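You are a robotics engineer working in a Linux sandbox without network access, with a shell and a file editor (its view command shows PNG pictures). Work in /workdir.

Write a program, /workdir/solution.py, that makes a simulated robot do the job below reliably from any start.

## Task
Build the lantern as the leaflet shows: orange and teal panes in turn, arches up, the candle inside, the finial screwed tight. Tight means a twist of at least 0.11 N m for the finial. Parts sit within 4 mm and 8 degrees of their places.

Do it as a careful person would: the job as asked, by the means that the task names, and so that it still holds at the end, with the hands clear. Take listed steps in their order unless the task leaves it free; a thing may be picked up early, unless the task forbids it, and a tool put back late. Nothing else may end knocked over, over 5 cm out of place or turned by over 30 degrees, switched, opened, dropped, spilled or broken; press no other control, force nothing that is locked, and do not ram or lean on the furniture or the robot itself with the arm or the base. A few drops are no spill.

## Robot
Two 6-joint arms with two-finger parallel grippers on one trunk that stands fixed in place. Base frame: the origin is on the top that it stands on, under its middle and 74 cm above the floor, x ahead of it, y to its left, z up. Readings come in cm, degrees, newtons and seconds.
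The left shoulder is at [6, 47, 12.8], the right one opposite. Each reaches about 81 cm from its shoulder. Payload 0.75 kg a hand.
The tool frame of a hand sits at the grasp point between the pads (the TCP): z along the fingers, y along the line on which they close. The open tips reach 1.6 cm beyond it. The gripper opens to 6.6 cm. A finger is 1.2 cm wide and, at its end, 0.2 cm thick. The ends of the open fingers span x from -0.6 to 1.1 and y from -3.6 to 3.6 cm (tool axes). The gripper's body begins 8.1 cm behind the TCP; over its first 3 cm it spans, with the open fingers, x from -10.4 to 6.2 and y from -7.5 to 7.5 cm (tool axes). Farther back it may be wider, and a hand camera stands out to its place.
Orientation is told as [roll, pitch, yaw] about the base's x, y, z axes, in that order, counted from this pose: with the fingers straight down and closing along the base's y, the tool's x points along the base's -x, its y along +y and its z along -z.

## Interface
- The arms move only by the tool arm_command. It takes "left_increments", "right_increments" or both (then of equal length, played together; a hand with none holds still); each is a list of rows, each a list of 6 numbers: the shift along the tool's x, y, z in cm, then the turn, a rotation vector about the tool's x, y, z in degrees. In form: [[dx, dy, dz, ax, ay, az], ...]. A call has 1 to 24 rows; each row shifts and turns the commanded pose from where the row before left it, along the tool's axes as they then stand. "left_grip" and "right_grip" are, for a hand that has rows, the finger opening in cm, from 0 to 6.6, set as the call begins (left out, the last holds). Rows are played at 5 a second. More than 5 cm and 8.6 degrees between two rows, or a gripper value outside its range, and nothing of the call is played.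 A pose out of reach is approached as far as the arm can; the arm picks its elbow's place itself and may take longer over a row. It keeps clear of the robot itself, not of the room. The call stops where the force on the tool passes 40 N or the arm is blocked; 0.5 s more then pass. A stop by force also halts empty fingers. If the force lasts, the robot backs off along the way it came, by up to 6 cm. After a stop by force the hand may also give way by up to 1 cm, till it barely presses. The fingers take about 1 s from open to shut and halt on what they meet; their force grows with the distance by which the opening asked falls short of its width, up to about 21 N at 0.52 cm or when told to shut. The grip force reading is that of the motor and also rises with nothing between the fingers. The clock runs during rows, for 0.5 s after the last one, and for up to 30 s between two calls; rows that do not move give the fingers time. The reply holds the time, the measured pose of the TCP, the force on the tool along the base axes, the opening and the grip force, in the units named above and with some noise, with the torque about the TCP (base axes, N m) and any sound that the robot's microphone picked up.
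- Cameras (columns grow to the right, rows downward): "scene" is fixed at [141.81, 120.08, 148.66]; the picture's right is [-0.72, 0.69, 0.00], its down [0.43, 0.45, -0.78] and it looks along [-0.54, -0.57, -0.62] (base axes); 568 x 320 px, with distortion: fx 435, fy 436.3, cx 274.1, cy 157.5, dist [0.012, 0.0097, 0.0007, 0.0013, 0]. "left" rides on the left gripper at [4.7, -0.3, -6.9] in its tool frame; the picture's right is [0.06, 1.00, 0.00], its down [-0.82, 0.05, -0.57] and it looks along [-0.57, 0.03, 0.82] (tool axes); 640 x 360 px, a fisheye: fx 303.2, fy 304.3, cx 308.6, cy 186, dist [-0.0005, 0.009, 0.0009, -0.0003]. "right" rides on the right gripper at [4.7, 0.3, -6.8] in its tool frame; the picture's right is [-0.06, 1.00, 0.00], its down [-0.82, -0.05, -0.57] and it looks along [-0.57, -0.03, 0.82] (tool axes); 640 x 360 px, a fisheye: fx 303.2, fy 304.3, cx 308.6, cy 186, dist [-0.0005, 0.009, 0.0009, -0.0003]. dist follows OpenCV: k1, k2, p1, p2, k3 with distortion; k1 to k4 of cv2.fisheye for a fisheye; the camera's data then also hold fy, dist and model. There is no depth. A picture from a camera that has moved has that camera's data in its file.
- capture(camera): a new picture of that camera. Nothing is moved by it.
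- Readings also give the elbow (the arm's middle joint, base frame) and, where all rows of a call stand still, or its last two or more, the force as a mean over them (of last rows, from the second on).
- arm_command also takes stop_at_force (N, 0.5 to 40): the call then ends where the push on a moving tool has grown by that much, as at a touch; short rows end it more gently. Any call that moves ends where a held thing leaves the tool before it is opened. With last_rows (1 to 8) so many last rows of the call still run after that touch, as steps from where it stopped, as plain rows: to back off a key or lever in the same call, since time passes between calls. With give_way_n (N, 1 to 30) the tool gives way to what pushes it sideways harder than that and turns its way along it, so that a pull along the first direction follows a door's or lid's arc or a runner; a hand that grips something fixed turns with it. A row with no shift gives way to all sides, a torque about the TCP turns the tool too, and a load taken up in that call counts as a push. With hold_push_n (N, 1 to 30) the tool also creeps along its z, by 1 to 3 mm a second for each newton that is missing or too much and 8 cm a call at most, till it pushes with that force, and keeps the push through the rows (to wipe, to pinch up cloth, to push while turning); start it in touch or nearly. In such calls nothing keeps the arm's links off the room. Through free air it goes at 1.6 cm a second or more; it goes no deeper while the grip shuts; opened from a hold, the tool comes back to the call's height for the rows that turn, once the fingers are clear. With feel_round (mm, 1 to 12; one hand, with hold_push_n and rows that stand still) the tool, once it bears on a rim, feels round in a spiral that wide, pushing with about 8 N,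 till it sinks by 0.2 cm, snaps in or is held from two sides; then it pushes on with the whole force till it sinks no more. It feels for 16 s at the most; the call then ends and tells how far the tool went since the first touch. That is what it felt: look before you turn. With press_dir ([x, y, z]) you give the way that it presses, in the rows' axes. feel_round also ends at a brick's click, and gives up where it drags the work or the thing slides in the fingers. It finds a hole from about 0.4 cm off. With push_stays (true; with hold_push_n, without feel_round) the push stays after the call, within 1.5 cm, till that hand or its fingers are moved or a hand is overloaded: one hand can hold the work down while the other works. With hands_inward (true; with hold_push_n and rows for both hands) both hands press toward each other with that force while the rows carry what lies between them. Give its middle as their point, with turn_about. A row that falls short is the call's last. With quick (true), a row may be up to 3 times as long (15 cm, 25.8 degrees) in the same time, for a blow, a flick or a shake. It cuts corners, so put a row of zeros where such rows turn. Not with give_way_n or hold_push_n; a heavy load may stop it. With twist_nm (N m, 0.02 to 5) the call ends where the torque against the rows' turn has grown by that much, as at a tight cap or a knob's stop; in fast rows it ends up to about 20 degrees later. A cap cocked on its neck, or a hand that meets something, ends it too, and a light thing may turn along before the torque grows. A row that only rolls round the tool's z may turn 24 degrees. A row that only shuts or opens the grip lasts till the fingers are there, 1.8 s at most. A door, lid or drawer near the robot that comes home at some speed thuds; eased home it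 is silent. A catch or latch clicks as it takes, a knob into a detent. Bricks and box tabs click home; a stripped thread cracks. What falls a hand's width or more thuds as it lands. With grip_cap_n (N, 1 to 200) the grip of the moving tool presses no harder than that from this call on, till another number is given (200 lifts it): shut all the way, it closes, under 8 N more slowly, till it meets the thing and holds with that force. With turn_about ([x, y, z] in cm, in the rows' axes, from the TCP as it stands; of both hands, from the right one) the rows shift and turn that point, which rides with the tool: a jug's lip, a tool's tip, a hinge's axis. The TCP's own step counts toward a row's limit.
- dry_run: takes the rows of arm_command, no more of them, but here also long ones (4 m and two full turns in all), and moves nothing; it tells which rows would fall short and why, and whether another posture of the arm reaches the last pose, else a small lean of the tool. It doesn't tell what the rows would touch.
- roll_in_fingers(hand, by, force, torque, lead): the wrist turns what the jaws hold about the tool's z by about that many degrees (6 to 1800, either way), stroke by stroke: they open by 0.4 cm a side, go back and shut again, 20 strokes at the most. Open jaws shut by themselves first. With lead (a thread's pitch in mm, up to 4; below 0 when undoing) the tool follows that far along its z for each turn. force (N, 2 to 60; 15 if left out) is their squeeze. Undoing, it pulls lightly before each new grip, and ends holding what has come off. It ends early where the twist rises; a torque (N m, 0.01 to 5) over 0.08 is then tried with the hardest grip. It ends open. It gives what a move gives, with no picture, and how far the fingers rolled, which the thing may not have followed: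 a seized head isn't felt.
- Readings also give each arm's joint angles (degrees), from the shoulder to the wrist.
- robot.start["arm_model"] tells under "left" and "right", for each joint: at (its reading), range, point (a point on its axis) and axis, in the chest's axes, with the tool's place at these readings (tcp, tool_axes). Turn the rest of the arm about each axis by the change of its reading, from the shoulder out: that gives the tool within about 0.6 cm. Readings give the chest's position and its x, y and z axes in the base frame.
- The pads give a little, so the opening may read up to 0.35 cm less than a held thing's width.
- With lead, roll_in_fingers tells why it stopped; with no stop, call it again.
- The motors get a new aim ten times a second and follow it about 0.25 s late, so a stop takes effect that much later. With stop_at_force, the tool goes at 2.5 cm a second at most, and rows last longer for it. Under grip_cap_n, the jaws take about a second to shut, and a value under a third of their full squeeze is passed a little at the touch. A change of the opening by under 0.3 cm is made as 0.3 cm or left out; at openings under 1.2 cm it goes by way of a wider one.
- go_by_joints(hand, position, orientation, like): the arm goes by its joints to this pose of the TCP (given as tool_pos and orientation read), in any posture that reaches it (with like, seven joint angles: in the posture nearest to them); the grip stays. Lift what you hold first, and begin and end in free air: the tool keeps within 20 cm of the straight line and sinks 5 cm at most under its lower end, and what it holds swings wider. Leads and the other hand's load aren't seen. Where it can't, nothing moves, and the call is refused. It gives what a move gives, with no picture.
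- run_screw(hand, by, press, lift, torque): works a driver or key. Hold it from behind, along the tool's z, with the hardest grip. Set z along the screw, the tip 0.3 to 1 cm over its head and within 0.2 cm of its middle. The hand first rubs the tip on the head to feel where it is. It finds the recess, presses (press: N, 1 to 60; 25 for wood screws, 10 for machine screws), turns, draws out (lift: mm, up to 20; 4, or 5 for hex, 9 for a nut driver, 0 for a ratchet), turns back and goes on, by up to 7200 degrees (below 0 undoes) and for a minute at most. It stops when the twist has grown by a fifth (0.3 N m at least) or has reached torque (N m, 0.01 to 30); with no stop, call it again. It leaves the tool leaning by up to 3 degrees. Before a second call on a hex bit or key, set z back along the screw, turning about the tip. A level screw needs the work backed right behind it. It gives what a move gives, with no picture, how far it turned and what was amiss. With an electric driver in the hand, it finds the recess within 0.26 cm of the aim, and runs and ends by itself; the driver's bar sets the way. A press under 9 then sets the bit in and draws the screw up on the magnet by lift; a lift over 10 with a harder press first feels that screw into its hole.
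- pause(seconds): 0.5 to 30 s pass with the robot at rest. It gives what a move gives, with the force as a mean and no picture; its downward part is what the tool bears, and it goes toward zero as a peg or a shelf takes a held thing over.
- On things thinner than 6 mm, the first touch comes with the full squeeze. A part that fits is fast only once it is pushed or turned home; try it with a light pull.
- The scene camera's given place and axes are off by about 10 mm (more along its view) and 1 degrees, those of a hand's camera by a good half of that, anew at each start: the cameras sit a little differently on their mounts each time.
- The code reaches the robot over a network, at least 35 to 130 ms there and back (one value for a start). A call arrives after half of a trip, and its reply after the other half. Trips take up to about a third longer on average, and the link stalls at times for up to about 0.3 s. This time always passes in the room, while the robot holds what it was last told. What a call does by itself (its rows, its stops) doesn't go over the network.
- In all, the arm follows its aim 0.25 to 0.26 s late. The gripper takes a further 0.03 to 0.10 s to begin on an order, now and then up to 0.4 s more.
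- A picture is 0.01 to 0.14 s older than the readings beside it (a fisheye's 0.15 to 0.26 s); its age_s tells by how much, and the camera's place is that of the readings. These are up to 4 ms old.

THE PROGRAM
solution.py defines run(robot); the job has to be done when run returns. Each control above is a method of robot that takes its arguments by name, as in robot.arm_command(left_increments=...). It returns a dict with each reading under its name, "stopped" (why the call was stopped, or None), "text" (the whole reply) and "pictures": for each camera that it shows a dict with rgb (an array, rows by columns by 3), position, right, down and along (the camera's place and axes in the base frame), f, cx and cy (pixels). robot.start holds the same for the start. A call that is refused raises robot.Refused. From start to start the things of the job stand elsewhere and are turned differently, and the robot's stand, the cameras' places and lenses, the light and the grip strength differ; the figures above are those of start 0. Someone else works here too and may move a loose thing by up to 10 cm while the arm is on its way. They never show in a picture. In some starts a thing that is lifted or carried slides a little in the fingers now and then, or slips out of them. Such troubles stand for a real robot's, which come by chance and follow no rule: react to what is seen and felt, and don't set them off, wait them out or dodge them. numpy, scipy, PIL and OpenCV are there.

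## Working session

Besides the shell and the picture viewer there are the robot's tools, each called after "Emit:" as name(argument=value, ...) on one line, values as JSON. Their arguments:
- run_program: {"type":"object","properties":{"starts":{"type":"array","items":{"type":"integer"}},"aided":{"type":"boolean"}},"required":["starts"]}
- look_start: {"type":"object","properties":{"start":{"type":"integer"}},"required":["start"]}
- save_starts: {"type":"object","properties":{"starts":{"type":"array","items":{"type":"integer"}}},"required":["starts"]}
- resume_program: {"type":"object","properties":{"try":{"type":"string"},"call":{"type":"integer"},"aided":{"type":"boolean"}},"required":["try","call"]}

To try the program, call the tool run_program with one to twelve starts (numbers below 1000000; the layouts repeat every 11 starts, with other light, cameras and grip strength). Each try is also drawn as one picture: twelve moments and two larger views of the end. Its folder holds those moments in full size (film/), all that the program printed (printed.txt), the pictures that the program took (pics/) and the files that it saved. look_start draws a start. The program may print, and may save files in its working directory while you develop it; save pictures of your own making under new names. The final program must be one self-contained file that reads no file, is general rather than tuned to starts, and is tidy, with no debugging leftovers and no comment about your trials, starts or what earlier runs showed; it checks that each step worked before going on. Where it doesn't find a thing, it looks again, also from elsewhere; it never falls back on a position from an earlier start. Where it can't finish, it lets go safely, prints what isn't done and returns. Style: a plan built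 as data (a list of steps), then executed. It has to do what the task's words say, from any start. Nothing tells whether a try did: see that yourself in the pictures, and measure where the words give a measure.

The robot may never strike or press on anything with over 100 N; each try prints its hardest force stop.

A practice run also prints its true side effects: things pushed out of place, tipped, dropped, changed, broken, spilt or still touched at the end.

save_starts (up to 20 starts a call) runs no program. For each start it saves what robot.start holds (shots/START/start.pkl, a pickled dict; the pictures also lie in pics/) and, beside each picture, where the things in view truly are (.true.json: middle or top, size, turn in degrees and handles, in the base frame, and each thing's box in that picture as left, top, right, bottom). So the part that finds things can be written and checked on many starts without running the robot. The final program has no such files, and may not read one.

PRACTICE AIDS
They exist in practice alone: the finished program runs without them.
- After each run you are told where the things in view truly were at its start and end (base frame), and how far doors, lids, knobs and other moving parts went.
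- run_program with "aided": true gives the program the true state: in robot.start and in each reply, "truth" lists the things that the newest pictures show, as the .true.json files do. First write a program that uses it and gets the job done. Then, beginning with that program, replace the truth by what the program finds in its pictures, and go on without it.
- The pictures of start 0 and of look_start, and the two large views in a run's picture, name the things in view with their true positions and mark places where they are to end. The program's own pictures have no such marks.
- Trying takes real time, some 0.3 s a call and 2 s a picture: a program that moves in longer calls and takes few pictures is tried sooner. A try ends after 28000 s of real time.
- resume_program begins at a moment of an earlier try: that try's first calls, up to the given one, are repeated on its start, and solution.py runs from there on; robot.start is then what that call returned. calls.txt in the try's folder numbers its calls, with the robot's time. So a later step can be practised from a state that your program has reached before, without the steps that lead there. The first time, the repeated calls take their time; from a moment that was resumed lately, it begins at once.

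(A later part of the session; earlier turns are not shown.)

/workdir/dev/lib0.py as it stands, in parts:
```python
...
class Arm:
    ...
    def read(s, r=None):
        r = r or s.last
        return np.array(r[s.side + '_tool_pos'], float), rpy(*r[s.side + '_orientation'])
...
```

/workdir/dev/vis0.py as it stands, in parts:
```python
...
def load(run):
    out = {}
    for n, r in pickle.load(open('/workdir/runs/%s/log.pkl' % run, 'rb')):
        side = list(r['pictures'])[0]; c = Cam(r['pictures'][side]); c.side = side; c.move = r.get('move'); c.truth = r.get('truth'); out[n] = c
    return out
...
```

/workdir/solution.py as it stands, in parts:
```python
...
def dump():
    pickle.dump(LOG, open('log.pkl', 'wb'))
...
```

View /workdir/tmp/m.png

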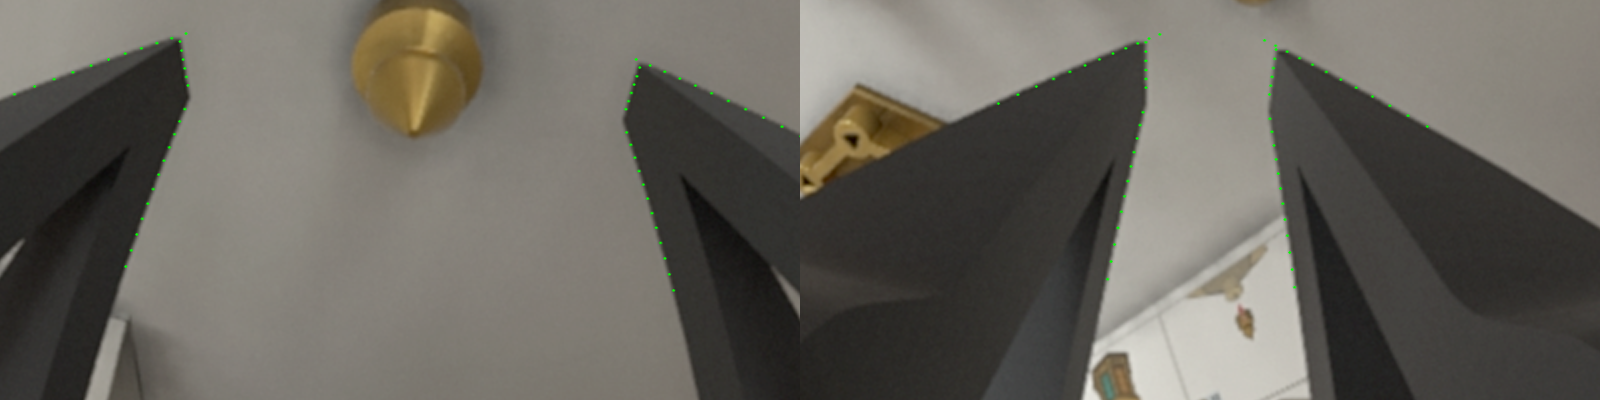

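```bash
cd /workdir; mkdir -p src; cat > src/a_geom.py <<'EOF'
import cv2
import numpy as np
from scipy.optimize import least_squares
from scipy.spatial.transform import Rotation

# ----------------------------------------------------------------------------
# Poses: 4 x 4 matrices, centimetres and degrees
# ----------------------------------------------------------------------------


class Trouble(Exception):
    """A step did not work."""


def turn(axis, degrees):
    c, s = np.cos(np.radians(degrees)), np.sin(np.radians(degrees))
    i, j = (axis + 1) % 3, (axis + 2) % 3
    T = np.eye(4)
    T[i, i], T[i, j], T[j, i], T[j, j] = c, -s, s, c
    return T


def shift(x=0.0, y=0.0, z=0.0):
    T = np.eye(4)
    T[:3, 3] = x, y, z
    return T


def upright(x, y, z=0.0, yaw=0.0):
    return shift(x, y, z) @ turn(2, yaw)


DOWN = turn(1, 180)


def hand_pose(x, y, z, yaw=0.0, pitch=0.0):
    """Fingers down; at yaw 0 the hand's camera looks towards +x."""
    return upright(x, y, z, yaw) @ turn(1, pitch) @ DOWN


def from_vector(v):
    T = shift(*v[:3])
    T[:3, :3] = Rotation.from_rotvec(v[3:], degrees=True).as_matrix()
    return T


def to_vector(T):
    return np.r_[T[:3, 3], Rotation.from_matrix(T[:3, :3]).as_rotvec(degrees=True)]


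def inverse(T):
    out = np.eye(4)
    out[:3, :3] = T[:3, :3].T
    out[:3, 3] = -T[:3, :3].T @ T[:3, 3]
    return out


def apply(T, points):
    return np.asarray(points, float) @ T[:3, :3].T + T[:3, 3]


def yaw_of(T):
    return np.degrees(np.arctan2(T[1, 0] - T[0, 1], T[0, 0] + T[1, 1]))


def tilt_of(T):
    return np.degrees(np.arccos(np.clip(T[2, 2], -1, 1)))


def wrap(angle, period=360.0):
    return (angle + period / 2) % period - period / 2


def polar(radius, degrees, z=0.0):
    a = np.radians(degrees)
    return np.stack(np.broadcast_arrays(radius * np.cos(a), radius * np.sin(a), z), -1)


def unit(v):
    return v / (np.linalg.norm(v, axis=-1, keepdims=True) + 1e-12)


def grid(*axes):
    return np.stack(np.meshgrid(*axes, indexing="ij"), -1).reshape(-1, len(axes))


def span(half, step):
    n = int(round(half / step))
    return np.arange(-n, n + 1) * step


EOF
cat > src/b_arm.py <<'EOF'
# ----------------------------------------------------------------------------
# The arms
# ----------------------------------------------------------------------------

UPPER_ARM, FOREARM, WRIST = (5.96, 30.0), 30.0, 19.97
FINGERTIP = shift(0.25, 0.0, 1.6)          # the middle of the fingertips in the tool frame
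JOINT_PLAY = np.array([0.2, 0.7, 0.6, 0.3, 0.35, 0.2])   # lag of each joint behind its aim
JOINT_LOW = np.array([-170, -100, 14, -170, -100, -171])
JOINT_HIGH = np.array([170, 68, 174, 170, 123, 171])


class Arm:
    """One arm. Poses are those of the fingertips, corrected by the calibration."""

    def __init__(self, robot, side):
        self.robot, self.side = robot, side
        self.sign = 1 if side == "right" else -1
        chest = np.array(robot.start["chest position"])
        self.shoulder = chest + robot.start["arm_model"][side]["point"][1]
        self.errors = np.zeros(15)         # joint offsets, sag, turn of the camera's mount
        self.lag = np.array([-JOINT_PLAY, JOINT_PLAY])
        self.take(robot.start)
        self.aim = self.q.copy()

    def forward(self, q):
        s = self.sign
        return (shift(*self.shoulder) @ turn(2, s * q[0]) @ turn(1, q[1])
                @ shift(UPPER_ARM[0], 0, UPPER_ARM[1]) @ turn(1, q[2]) @ shift(z=FOREARM)
                @ turn(2, s * q[3]) @ turn(1, q[4]) @ turn(2, s * q[5]) @ shift(z=WRIST))

    def backward(self, T):
        """Joint angles for a tool pose as the motors read it; None if out of reach."""
        w = T[:3, 3] - WRIST * T[:3, 2] - self.shoulder
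        a, b, d = np.hypot(*UPPER_ARM), FOREARM, np.linalg.norm(w)
        if not 8 < d < a + b:
            return None
        bend = np.degrees(np.arctan2(*UPPER_ARM))
        waist = np.degrees(np.arctan2(w[1], w[0]))
        elbow = np.degrees(np.arccos((d * d - a * a - b * b) / (2 * a * b))) + bend
        lift = np.degrees(np.arctan2(np.hypot(w[0], w[1]), w[2])
                          - np.arccos((d * d + a * a - b * b) / (2 * a * d))) - bend
        M = (turn(2, waist) @ turn(1, lift + elbow))[:3, :3].T @ T[:3, :3]
        roll, pitch, spin = np.degrees([np.arctan2(M[1, 2], M[0, 2]), np.arccos(np.clip(M[2, 2], -1, 1)),
                                        np.arctan2(M[2, 1], -M[2, 0])])
        s = self.sign
        return np.array([s * waist, lift, elbow, s * roll, pitch, s * spin])

    def true_joints(self, q, errors):
        upper, fore, hand = np.sin(np.radians([q[1] + 11, q[1] + q[2], q[1] + q[2] + q[4]]))
        sag = errors[6:9] * [(upper + fore) / 2, fore, hand]
        return q + errors[:6] + [0, sag[0], sag[1], 0, sag[2], 0]

    def pose_at(self, q, errors=None):
        e = self.errors if errors is None else errors
        return self.forward(self.true_joints(q, e)) @ FINGERTIP @ from_vector(e[9:])

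    def joints_for(self, T):
        """Joint readings that put the fingertips at T; None if out of reach."""
        true = self.backward(T @ inverse(FINGERTIP @ from_vector(self.errors[9:])))
        if true is None:
            return None
        q = true
        for _ in range(2):
            q = q + true - self.true_joints(q, self.errors)
        return q if np.all(q > JOINT_LOW) and np.all(q < JOINT_HIGH) else None

    @property
    def pose(self):
        return self.pose_at(self.q)

    def take(self, reply):
        """Take in the readings of a reply."""
        T = shift(*reply[self.side + "_tool_pos"])
        T[:3, :3] = Rotation.from_euler("xyz", reply[self.side + "_orientation"], degrees=True).as_matrix()
        told = np.delete(reply[self.side + "_joint angles"], 2)
        finer = self.backward(T @ DOWN)
        self.q = told if finer is None else told + np.clip(wrap(finer - told), -0.06, 0.06)
        self.width = reply[self.side + "_gripper_width"]
        self.reply = reply

    def play(self, aims, grip=None, **options):
        """Send joint aims as rows, cut to the length that a row may have."""
        rows, last = [], self.aim
        for aim in aims:
            step = to_vector(inverse(self.forward(last)) @ self.forward(aim))
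            n = int(max(np.linalg.norm(step[:3]) / 4.5, np.linalg.norm(step[3:]) / 7.8)) + 1
            for q in np.linspace(last, aim, n + 1)[1:]:
                rows.append((to_vector(inverse(self.forward(last)) @ self.forward(q)).tolist(), q))
                last = q
        if grip is not None:
            options[self.side + "_grip"] = float(grip)
        for k in range(0, len(rows), 24):
            part = rows[k:k + 24]
            self.take(self.robot.arm_command(**{self.side + "_increments": [r for r, _ in part]}, **options))
            self.aim = part[-1][1]
            if self.reply["stopped"] or np.abs(self.aim - self.q).max() > 12:
                self.aim = self.q.copy()
                return False
        return True

    def lead(self, path):
        """Aims that make the joints, which lag behind, follow a path of joint angles."""
        aims, last, lead = [], self.q, np.clip(self.aim - self.q, *self.lag)
        for q in path:
            way = q - last
            lead = np.where(way > 0.02, self.lag[1], np.where(way < -0.02, self.lag[0], lead))
            aims.append(q + lead)
            last = q
        return aims

    def step_to(self, T, rows=1, rate=0.6):
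        """A short move that also learns how far each joint lags."""
        q, before = self.joints_for(T), self.q
        if q is None:
            raise Trouble("a place is out of the %s arm's reach" % self.side)
        aims = self.lead(np.linspace(before, q, rows + 1)[1:])
        done = self.play(aims + aims[-1:])
        for j in np.nonzero(np.abs(q - before) > 0.02)[0]:
            k = int(q[j] > before[j])
            self.lag[k, j] += rate * np.clip(self.aim[j] - self.q[j] - self.lag[k, j], -0.5, 0.5)
        self.lag[0] = np.minimum(self.lag[0], self.lag[1])
        return done


EOF
cat > dev/e5.py <<'EOF'
import pickle
def run(robot):
    A = Arm(robot, 'right'); out = []
    rng = np.random.default_rng(0)
    def trav(T):
        q = A.joints_for(T); A.play(A.lead(np.linspace(A.q, q, 6)[1:]))
    try:
        for c in [(17, 6, 15, 20), (22, -5, 15, 100), (17, 5.5, 21, 40), (20, -22, 14, 0), (12, -3, 21, -20), (20, 3, 15, 130)]:
            T = hand_pose(*c)
            trav(shift(z=-0.0, y=-6) @ shift(z=3) @ T); trav(shift(z=1) @ T)
            def log(tag, T):
                e = (A.pose @ shift(z=10))[:3, 3] - (T @ shift(z=10))[:3, 3]
                out.append((tag, e, to_vector(A.pose @ inverse(T))[3:], A.q - A.joints_for(T), A.lag.copy()))
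            for i in range(5): A.step_to(T); log('hold', T)
            for i in range(3): T = shift(z=-0.3) @ T; A.step_to(T); log('down', T)
            T = shift(z=-1.5) @ T; A.step_to(T, 4); log('down1.5', T)
            T = shift(0.1, 0.1, 0) @ T
            for i in range(3): A.step_to(T); log('side', T)
    finally:
        pickle.dump(out, open('log.pkl', 'wb'))
EOF
cat src/a_geom.py src/b_arm.py dev/e5.py > solution.py
```

```text
(no output)
```

Emit:
run_program(starts=[4])

```text
start 4: the program crashed; ended at 38 s after 29 calls; force stops 0; side effects: none; picture: runs/008_start4/film.png
truly, at the start (base frame, cm): lantern base middle [19.5, 3.9, 1.3], turned -113.0 degrees; lantern post middle [6.3, 30.7, 7.1], turned -7.0 degrees; orange pane middle [2.7, -10.3, 5.9], turned -7.0 degrees; lantern post middle [5.6, 25.7, 7.1], turned -7.0 degrees; orange pane middle [2.2, -13.9, 5.9], turned -7.0 degrees; lantern post middle [5.0, 20.8, 7.1], turned -7.0 degrees; orange pane middle [1.8, -17.4, 5.9], turned -7.0 degrees; lantern post middle [11.3, 30.1, 7.1], turned -7.0 degrees; teal pane middle [1.3, -21.0, 5.9], turned -7.0 degrees; lantern post middle [10.6, 25.1, 7.1], turned -7.0 degrees; teal pane middle [0.8, -24.6, 5.9], turned -7.0 degrees; lantern post middle [10.0, 20.1, 7.1], turned -7.0 degrees; teal pane middle [0.4, -28.2, 5.9], turned -7.0 degrees; battery candle middle [19.7, 26.3, 3.9], turned -114.0 degrees; lantern roof middle [21.1, -26.4, 4.1], turned -100.0 degrees; finial middle [30.4, 29.3, 1.9], turned -112.0 degrees
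truly, at the end (base frame, cm): lantern base middle [19.5, 3.9, 1.3], turned -113.0 degrees; lantern post middle [6.3, 30.7, 7.1], turned -7.0 degrees; orange pane middle [2.7, -10.3, 5.9], turned -7.0 degrees; lantern post middle [5.6, 25.7, 7.1], turned -7.0 degrees; orange pane middle [2.2, -13.9, 5.9], turned -7.0 degrees; lantern post middle [5.0, 20.8, 7.1], turned -7.0 degrees; orange pane middle [1.8, -17.4, 5.9], turned -7.0 degrees; lantern post middle [11.3, 30.1, 7.1], turned -7.0 degrees; teal pane middle [1.3, -21.0, 5.9], turned -7.0 degrees; lantern post middle [10.6, 25.1, 7.1], turned -7.0 degrees; teal pane middle [0.8, -24.6, 5.9], turned -7.0 degrees; lantern post middle [10.0, 20.1, 7.1], turned -7.0 degrees; teal pane middle [0.4, -28.2, 5.9], turned -7.0 degrees; battery candle middle [19.7, 26.3, 3.9], turned -114.0 degrees; lantern roof middle [21.1, -26.4, 4.1], turned -100.0 degrees; finial middle [30.4, 29.3, 1.9], turned -112.0 degrees
Traceback (most recent call last):
  File "solution.py", line 225, in run
    trav(shift(z=-0.0, y=-6) @ shift(z=3) @ T); trav(shift(z=1) @ T)
                                                ~~~~^^^^^^^^^^^^^^^^
  File "solution.py", line 221, in trav
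    q = A.joints_for(T); A.play(A.lead(np.linspace(A.q, q, 6)[1:]))
                                       ~~~~~~~~~~~^^^^^^^^^^^
TypeError: unsupported operand type(s) for -: 'NoneType' and 'float'
```

```bash
cd /workdir; cat > tmp/t.py <<'EOF'
import glob,pickle,numpy as np
L=pickle.load(open(sorted(glob.glob('runs/*/log.pkl'))[-1],'rb'))
f=lambda v,s=1:' '.join('%4d'%round(x*s) for x in v)
for i,(tag,e,r,dq,lag) in enumerate(L):
    print(tag[:5].ljust(5),f(e,100),'|',f(dq,100), ('| '+f(lag[0],100)+' /'+f(lag[1],100)) if i%12==11 else '')
EOF
python3 tmp/t.py
```

```text
hold   -15   -7  -70 |   11   82  -13    6    9   12 
hold    11  -19  -65 |   11   60   17  -46    1    2 
hold    24   29   31 |    2   -9  -43  -36  -23    2 
hold   -14  -46  -57 |   -5  -30  167   17  -43    2 
hold   -19  -48  -54 |   11   12   85   -2   19    0 
down    -1    3   -6 |    1  -54  111    2  -83   -9 
down    17    0   18 |    2  -30   20  -34  -15    6 
down    13  -16  -38 |    0    0   74  -30  -40    3 
down1    2   -2   11 |   -3   69 -146    1  112    7 
side    -5    3    1 |    3   -9   14    5  -14   14 
side    10   -6  -15 |  -12   52  -66    1   50   -2 
side     8    3  -12 |   -4   41  -51   -5   25  -20 |  -27 -144  -46   19  -24  -34 /  16   69   20   54   28   17
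hold     7   14  -19 |   10   24   -1  -17  -34   16 
hold   -17    6   29 |    1  -64   40   31  -28    6 
hold    -4   -3   -6 |    0   -7   23    6  -15   -1 
hold     2   -4   -1 |  -10    1    0    9    5  -11 
hold     4   24    2 |    7    8  -16   -2  -27   16 
down     1   -5   20 |   -3  -15  -16    0   29    6 
down    -8  -13    0 |    2  -15   23    3    6  -29 
down     3   -8  -22 |   -5   -6   52   -4  -44  -25 
down1    0   -6   11 |    0   11  -38   -4   51   10 
side     8    1    4 |  -16  -12   11   10  -16   -7 
side    -1   -6   -5 |  -12    2    7   16    1   -5 
side    -1   -1    2 |  -10    9  -17   16   19   -3 |  -22 -105  -54    5   -2  -29 /  24   71    8   26   51   20
```

```bash
cd /workdir; cat > dev/e6.py <<'EOF'
import pickle
def run(robot):
    A = Arm(robot, 'right'); out = []
    try:
        for c in [(19, 3, 15, 20), (20, -22, 14, 0)]:
            q0 = A.joints_for(hand_pose(*c))
            A.play(list(np.linspace(A.aim, q0, 6)[1:]) + [q0] * 3)
            amp = np.array([0.5, 1, -1, 0.8, 0.8, 0.5])
            for v in list(np.arange(0, 2.01, 0.1)) + [2] * 3 + list(np.arange(2, -1.01, -0.1)) + [-1] * 3 + list(np.arange(-1, 2.01, 0.3)) + list(np.arange(2, -2.01, -0.5)) + [0, 2, 0, -2, 0]:
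                A.play([q0 + amp * v]); out.append((amp * v, A.q - q0, A.reply['time']))
    finally:
        pickle.dump(out, open('log.pkl', 'wb'))
EOF
cat src/a_geom.py src/b_arm.py dev/e6.py > solution.py
cat > dev/plot.py <<'EOF'
import cv2, numpy as np
def plot(panels, path='/workdir/tmp/m.png', W=1400, H=150):
    ims = []
    for title, series in panels:
        im = np.full((H, W, 3), 255, np.uint8); allv = np.concatenate([np.ravel(s) for s in series]); lo, hi = np.nanmin(allv), np.nanmax(allv) + 1e-9
        Y = lambda v: int(H - 6 - (v - lo) / (hi - lo) * (H - 12))
        cv2.line(im, (0, Y(0)), (W, Y(0)), (200, 200, 200)); cv2.line(im, (0, H - 1), (W, H - 1), (0, 0, 0))
        for s, col in zip(series, [(255, 0, 0), (0, 0, 255), (0, 150, 0), (0, 0, 0)]):
            pts = [(int(5 + i * (W - 10) / max(1, len(s) - 1)), Y(v)) for i, v in enumerate(s)]
            cv2.polylines(im, [np.array(pts)], False, col, 1, cv2.LINE_AA)
            for p in pts: cv2.circle(im, p, 2, col, -1)
        cv2.putText(im, '%s [%.2f %.2f]' % (title, lo, hi), (3, 12), 0, 0.45, (0, 0, 0)); ims.append(im)
    cv2.imwrite(path, np.vstack(ims))
EOF
```

```text
(no output)
```

Emit:
run_program(starts=[4])

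```text
start 4: the program ran to its end; ended at 148 s after 168 calls; force stops 0; side effects: none; picture: runs/009_start4/film.png
truly, at the start (base frame, cm): lantern base middle [19.5, 3.9, 1.3], turned -113.0 degrees; lantern post middle [6.3, 30.7, 7.1], turned -7.0 degrees; orange pane middle [2.7, -10.3, 5.9], turned -7.0 degrees; lantern post middle [5.6, 25.7, 7.1], turned -7.0 degrees; orange pane middle [2.2, -13.9, 5.9], turned -7.0 degrees; lantern post middle [5.0, 20.8, 7.1], turned -7.0 degrees; orange pane middle [1.8, -17.4, 5.9], turned -7.0 degrees; lantern post middle [11.3, 30.1, 7.1], turned -7.0 degrees; teal pane middle [1.3, -21.0, 5.9], turned -7.0 degrees; lantern post middle [10.6, 25.1, 7.1], turned -7.0 degrees; teal pane middle [0.8, -24.6, 5.9], turned -7.0 degrees; lantern post middle [10.0, 20.1, 7.1], turned -7.0 degrees; teal pane middle [0.4, -28.2, 5.9], turned -7.0 degrees; battery candle middle [19.7, 26.3, 3.9], turned -114.0 degrees; lantern roof middle [21.1, -26.4, 4.1], turned -100.0 degrees; finial middle [30.4, 29.3, 1.9], turned -112.0 degrees
truly, at the end (base frame, cm): lantern base middle [19.5, 3.9, 1.3], turned -113.0 degrees; lantern post middle [6.3, 30.7, 7.1], turned -7.0 degrees; orange pane middle [2.7, -10.3, 5.9], turned -7.0 degrees; lantern post middle [5.6, 25.7, 7.1], turned -7.0 degrees; orange pane middle [2.2, -13.9, 5.9], turned -7.0 degrees; lantern post middle [5.0, 20.8, 7.1], turned -7.0 degrees; orange pane middle [1.8, -17.4, 5.9], turned -7.0 degrees; lantern post middle [11.3, 30.1, 7.1], turned -7.0 degrees; teal pane middle [1.3, -21.0, 5.9], turned -7.0 degrees; lantern post middle [10.6, 25.1, 7.1], turned -7.0 degrees; teal pane middle [0.8, -24.6, 5.9], turned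 -7.0 degrees; lantern post middle [10.0, 20.1, 7.1], turned -7.0 degrees; teal pane middle [0.4, -28.2, 5.9], turned -7.0 degrees; battery candle middle [19.7, 26.3, 3.9], turned -114.0 degrees; lantern roof middle [21.1, -26.4, 4.1], turned -100.0 degrees; finial middle [30.4, 29.3, 1.9], turned -112.0 degrees
```

```bash
cd /workdir; cat > tmp/t.py <<'EOF'
import glob,pickle,numpy as np
exec(open('dev/plot.py').read())
L=pickle.load(open(sorted(glob.glob('runs/*/log.pkl'))[-1],'rb'))
C=np.array([l[0] for l in L]);Q=np.array([l[1] for l in L])
plot([('j%d'%j,[C[:,j],Q[:,j],Q[:,j]-C[:,j]]) for j in range(5)],H=190)
EOF
python3 tmp/t.py
```

```text
(no output)
```

View /workdir/tmp/m.png

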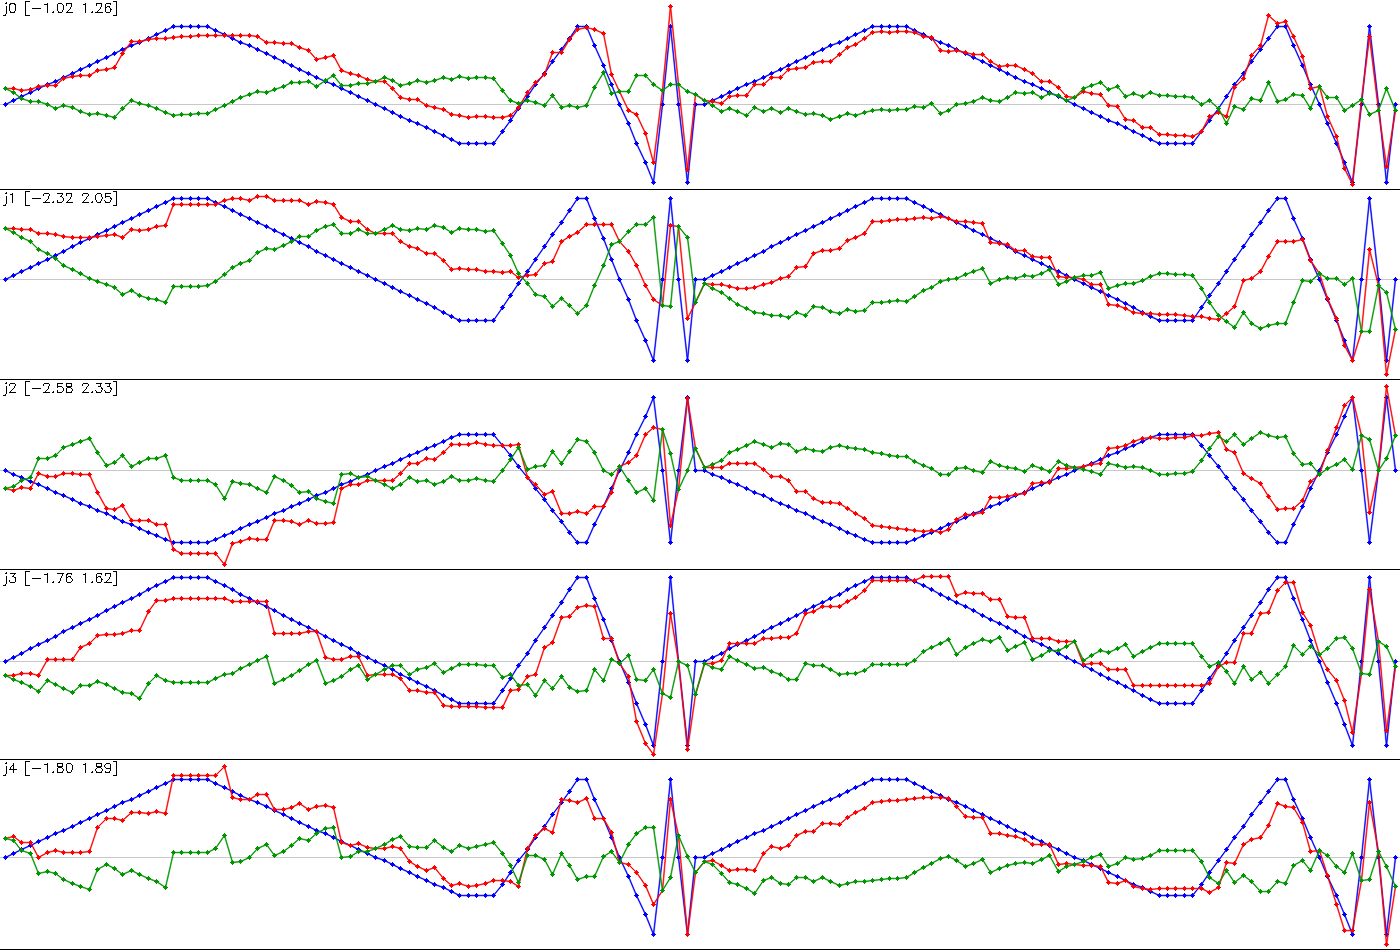

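```bash
cd /workdir; cat > dev/e6.py <<'EOF'
import pickle
def run(robot):
    A = Arm(robot, 'right'); out = []
    try:
        c = (19, 3, 15, 20)
        q0 = A.joints_for(hand_pose(*c))
        A.play(list(np.linspace(A.aim, q0, 6)[1:]) + [q0] * 3)
        amp = np.array([0.5, 1, -1, 0.8, 0.8, 0.5]); s = np.eye(6)[5] * 3
        for v in list(np.arange(0, 2.51, 0.1)) + [2.5] * 2 + list(np.arange(2.5, -1.01, -0.1)) + [-1] * 2 + list(np.arange(-1, 2.01, 0.3)):
            q = q0 + amp * v
            A.play([q + s, q]); out.append((amp * v, A.q - q0, A.reply['time']))
        d = np.array([0.4, 1.2, 1.0, 0.6, 0.7, 3])
        for v in list(np.arange(0, 1.51, 0.1)) + list(np.arange(1.5, -1.01, -0.1)):
            q = q0 + amp * v
            A.play([q + d * a + s * (i % 2) for i, a in enumerate([1.3, -1.15, 1, -0.85, 0.7, -0.5])] + [q]); out.append((amp * v, A.q - q0, A.reply['time']))
    finally:
        pickle.dump(out, open('log.pkl', 'wb'))
EOF
cat src/a_geom.py src/b_arm.py dev/e6.py > solution.py
```

```text
(no output)
```

Emit:
run_program(starts=[4])

```text
start 4: the program ran to its end; ended at 179 s after 120 calls; force stops 0; side effects: none; picture: runs/010_start4/film.png
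truly, at the start (base frame, cm): lantern base middle [19.5, 3.9, 1.3], turned -113.0 degrees; lantern post middle [6.3, 30.7, 7.1], turned -7.0 degrees; orange pane middle [2.7, -10.3, 5.9], turned -7.0 degrees; lantern post middle [5.6, 25.7, 7.1], turned -7.0 degrees; orange pane middle [2.2, -13.9, 5.9], turned -7.0 degrees; lantern post middle [5.0, 20.8, 7.1], turned -7.0 degrees; orange pane middle [1.8, -17.4, 5.9], turned -7.0 degrees; lantern post middle [11.3, 30.1, 7.1], turned -7.0 degrees; teal pane middle [1.3, -21.0, 5.9], turned -7.0 degrees; lantern post middle [10.6, 25.1, 7.1], turned -7.0 degrees; teal pane middle [0.8, -24.6, 5.9], turned -7.0 degrees; lantern post middle [10.0, 20.1, 7.1], turned -7.0 degrees; teal pane middle [0.4, -28.2, 5.9], turned -7.0 degrees; battery candle middle [19.7, 26.3, 3.9], turned -114.0 degrees; lantern roof middle [21.1, -26.4, 4.1], turned -100.0 degrees; finial middle [30.4, 29.3, 1.9], turned -112.0 degrees
truly, at the end (base frame, cm): lantern base middle [19.5, 3.9, 1.3], turned -113.0 degrees; lantern post middle [6.3, 30.7, 7.1], turned -7.0 degrees; orange pane middle [2.7, -10.3, 5.9], turned -7.0 degrees; lantern post middle [5.6, 25.7, 7.1], turned -7.0 degrees; orange pane middle [2.2, -13.9, 5.9], turned -7.0 degrees; lantern post middle [5.0, 20.8, 7.1], turned -7.0 degrees; orange pane middle [1.8, -17.4, 5.9], turned -7.0 degrees; lantern post middle [11.3, 30.1, 7.1], turned -7.0 degrees; teal pane middle [1.3, -21.0, 5.9], turned -7.0 degrees; lantern post middle [10.6, 25.1, 7.1], turned -7.0 degrees; teal pane middle [0.8, -24.6, 5.9], turned -7.0 degrees; lantern post middle [10.0, 20.1, 7.1], turned -7.0 degrees; teal pane middle [0.4, -28.2, 5.9], turned -7.0 degrees; battery candle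 middle [19.7, 26.3, 3.9], turned -114.0 degrees; lantern roof middle [21.1, -26.4, 4.1], turned -100.0 degrees; finial middle [30.4, 29.3, 1.9], turned -112.0 degrees
```

```bash
cd /workdir; sed -i 's/H=190/H=150,W=1100/' tmp/t.py; python3 tmp/t.py
```

```text
(no output)
```

View /workdir/tmp/m.png

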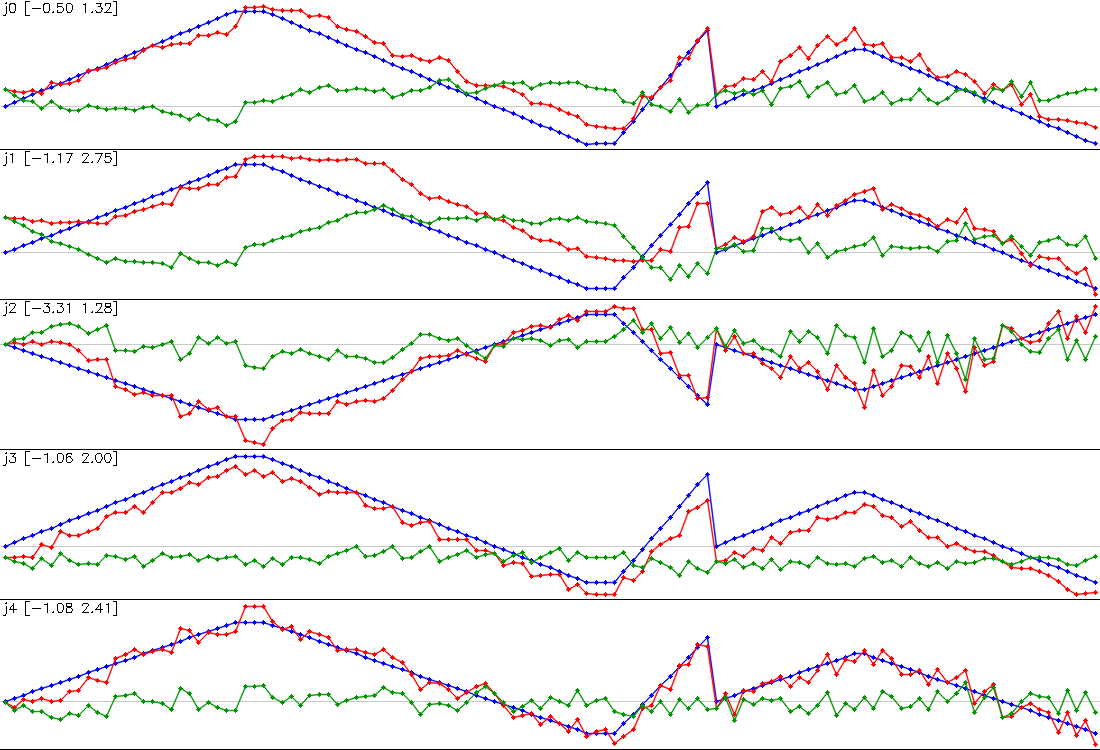

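```bash
cd /workdir
cat > dev/e5.py <<'EOF'
import pickle
def run(robot):
    A = Arm(robot, 'right'); out = []
    rng = np.random.default_rng(0)
    PL = np.array([0.12, 0.6, 0.4, 0.2, 0.25, 0.15])
    bias = np.zeros(6)
    def step(T, var, rows=1):
        nonlocal bias
        q = A.joints_for(T); e = q - A.q
        k, zone, gain = var
        aim = q + bias + k * PL * np.clip(e / (zone * PL), -1, 1)
        A.play(list(np.linspace(A.aim, aim, rows + 1)[1:]) if rows > 1 else [aim])
        bias = bias + gain * np.clip(q - A.q, -0.6, 0.6)
    try:
        for c in [(17, 5, 14, 20), (22, -5, 14, 100), (17, 4.5, 17, 40), (20, -22, 14, 0), (14, -3, 19, -20)]:
          for var in [(0, 1, 0.7), (0.7, 0.5, 0.4), (1.0, 1.0, 0.3), (0.5, 1.0, 0.6)]:
            T = shift(*rng.uniform(-.5, .5, 2)) @ hand_pose(*c)
            step(shift(y=-4, z=2.5) @ T, (0, 1, 0), 4); step(shift(z=1.0) @ T, var, 4)
            def log(tag, T):
                e = (A.pose @ shift(z=10))[:3, 3] - (T @ shift(z=10))[:3, 3]
                out.append((var, tag, e, to_vector(A.pose @ inverse(T))[3:], A.q - A.joints_for(T), bias))
            for i in range(5): step(T, var); log('hold%d' % i, T)
            for i in range(3): T = shift(z=-0.3) @ T; step(T, var); log('down', T)
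            T = shift(z=-1.0) @ T; step(T, var, 3); log('down1', T)
    finally:
        pickle.dump(out, open('log.pkl', 'wb'))
EOF
cat src/a_geom.py src/b_arm.py dev/e5.py > solution.py
```

```text
(no output)
```

Emit:
run_program(starts=[4])

```text
start 4: the program ran to its end; ended at 226 s after 220 calls; force stops 0; side effects: none; picture: runs/011_start4/film.png
truly, at the start (base frame, cm): lantern base middle [19.5, 3.9, 1.3], turned -113.0 degrees; lantern post middle [6.3, 30.7, 7.1], turned -7.0 degrees; orange pane middle [2.7, -10.3, 5.9], turned -7.0 degrees; lantern post middle [5.6, 25.7, 7.1], turned -7.0 degrees; orange pane middle [2.2, -13.9, 5.9], turned -7.0 degrees; lantern post middle [5.0, 20.8, 7.1], turned -7.0 degrees; orange pane middle [1.8, -17.4, 5.9], turned -7.0 degrees; lantern post middle [11.3, 30.1, 7.1], turned -7.0 degrees; teal pane middle [1.3, -21.0, 5.9], turned -7.0 degrees; lantern post middle [10.6, 25.1, 7.1], turned -7.0 degrees; teal pane middle [0.8, -24.6, 5.9], turned -7.0 degrees; lantern post middle [10.0, 20.1, 7.1], turned -7.0 degrees; teal pane middle [0.4, -28.2, 5.9], turned -7.0 degrees; battery candle middle [19.7, 26.3, 3.9], turned -114.0 degrees; lantern roof middle [21.1, -26.4, 4.1], turned -100.0 degrees; finial middle [30.4, 29.3, 1.9], turned -112.0 degrees
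truly, at the end (base frame, cm): lantern base middle [19.5, 3.9, 1.3], turned -113.0 degrees; lantern post middle [6.3, 30.7, 7.1], turned -7.0 degrees; orange pane middle [2.7, -10.3, 5.9], turned -7.0 degrees; lantern post middle [5.6, 25.7, 7.1], turned -7.0 degrees; orange pane middle [2.2, -13.9, 5.9], turned -7.0 degrees; lantern post middle [5.0, 20.8, 7.1], turned -7.0 degrees; orange pane middle [1.8, -17.4, 5.9], turned -7.0 degrees; lantern post middle [11.3, 30.1, 7.1], turned -7.0 degrees; teal pane middle [1.3, -21.0, 5.9], turned -7.0 degrees; lantern post middle [10.6, 25.1, 7.1], turned -7.0 degrees; teal pane middle [0.8, -24.6, 5.9], turned -7.0 degrees; lantern post middle [10.0, 20.1, 7.1], turned -7.0 degrees; teal pane middle [0.4, -28.2, 5.9], turned -7.0 degrees; battery candle middle [19.7, 26.3, 3.9], turned -114.0 degrees; lantern roof middle [21.1, -26.4, 4.1], turned -100.0 degrees; finial middle [30.4, 29.3, 1.9], turned -112.0 degrees
```

```bash
cd /workdir; cat > tmp/t.py <<'EOF'
import glob,pickle,numpy as np
L=pickle.load(open(sorted(glob.glob('runs/*/log.pkl'))[-1],'rb'))
f=lambda v,s=1:' '.join('%4d'%round(x*s) for x in v)
for var in dict.fromkeys(l[0] for l in L):
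    for tags in (['hold0'],['hold1','hold2'],['hold3','hold4'],['down'],['down1']):
        S=[l for l in L if l[0]==var and l[1] in tags]
        rms=lambda k:np.sqrt(np.mean([l[k]**2 for l in S],0))
        print(var,tags[0],f(rms(2),100),'|',f(rms(3),100),'|',f(rms(4),100))
for l in L[35::36]: print(f(l[5],100))
EOF
python3 tmp/t.py
```

```text
(0, 1, 0.7) hold0   11    8   65 |   90   38   14 |    9  114   77   22   61    6
(0, 1, 0.7) hold1   10    7   36 |   65   31   14 |    7   82   54   14   35   14
(0, 1, 0.7) hold3   10    5   23 |   25   18    5 |    6   37   22   13   14    8
(0, 1, 0.7) down    4   11   22 |   24    9   12 |    6   17   37    4   29   11
(0, 1, 0.7) down1    4    4   16 |   17   10    8 |    6   23   27    6   21    7
(0.7, 0.5, 0.4) hold0    9   11   35 |   43   15   16 |    7   40   28    5   22   18
(0.7, 0.5, 0.4) hold1   12    8   28 |   30   24   12 |    4   27   24   17   19   10
(0.7, 0.5, 0.4) hold3    6    5   16 |   15   15    6 |    5   14   22   13   17    9
(0.7, 0.5, 0.4) down    5    8   21 |   22   10   13 |    3   16   28   10   21   14
(0.7, 0.5, 0.4) down1    6    8   28 |   23   10   11 |    3   15   39    7   28   13
(1.0, 1.0, 0.3) hold0    6    9   12 |   13    9   16 |    9   15   33    9   21   24
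(1.0, 1.0, 0.3) hold1    7   10   19 |   26   10   13 |    9   12   28    9   17   14
(1.0, 1.0, 0.3) hold3    5    5   10 |   12    6    7 |    5    9   23    6   18    8
(1.0, 1.0, 0.3) down    5    6   18 |   21   10    7 |    3   21   33    8   27    8
(1.0, 1.0, 0.3) down1    4    5   18 |   24   12   15 |    4   25    9    9   11   15
(0.5, 1.0, 0.6) hold0    8    9   36 |   36   16   25 |    9   27   41   11   27   22
(0.5, 1.0, 0.6) hold1    9    8   11 |   19   13   10 |    9   15   28    9   25   15
(0.5, 1.0, 0.6) hold3    9    6   14 |   12   14   10 |    7   15   26   13   25   12
(0.5, 1.0, 0.6) down    5    6   24 |   21    9   14 |    5   24   42    6   30   16
(0.5, 1.0, 0.6) down1    8    6   19 |   28   15   13 |    2   36   49   10   38   13
 -15 -139   84   21  -76  -21
  -8   28  -36   17   33  -16
 -34 -120   80   38  -67  -11
 -46   78  -34   15   22  -29
 -45    8    8   52  -15  -28
```

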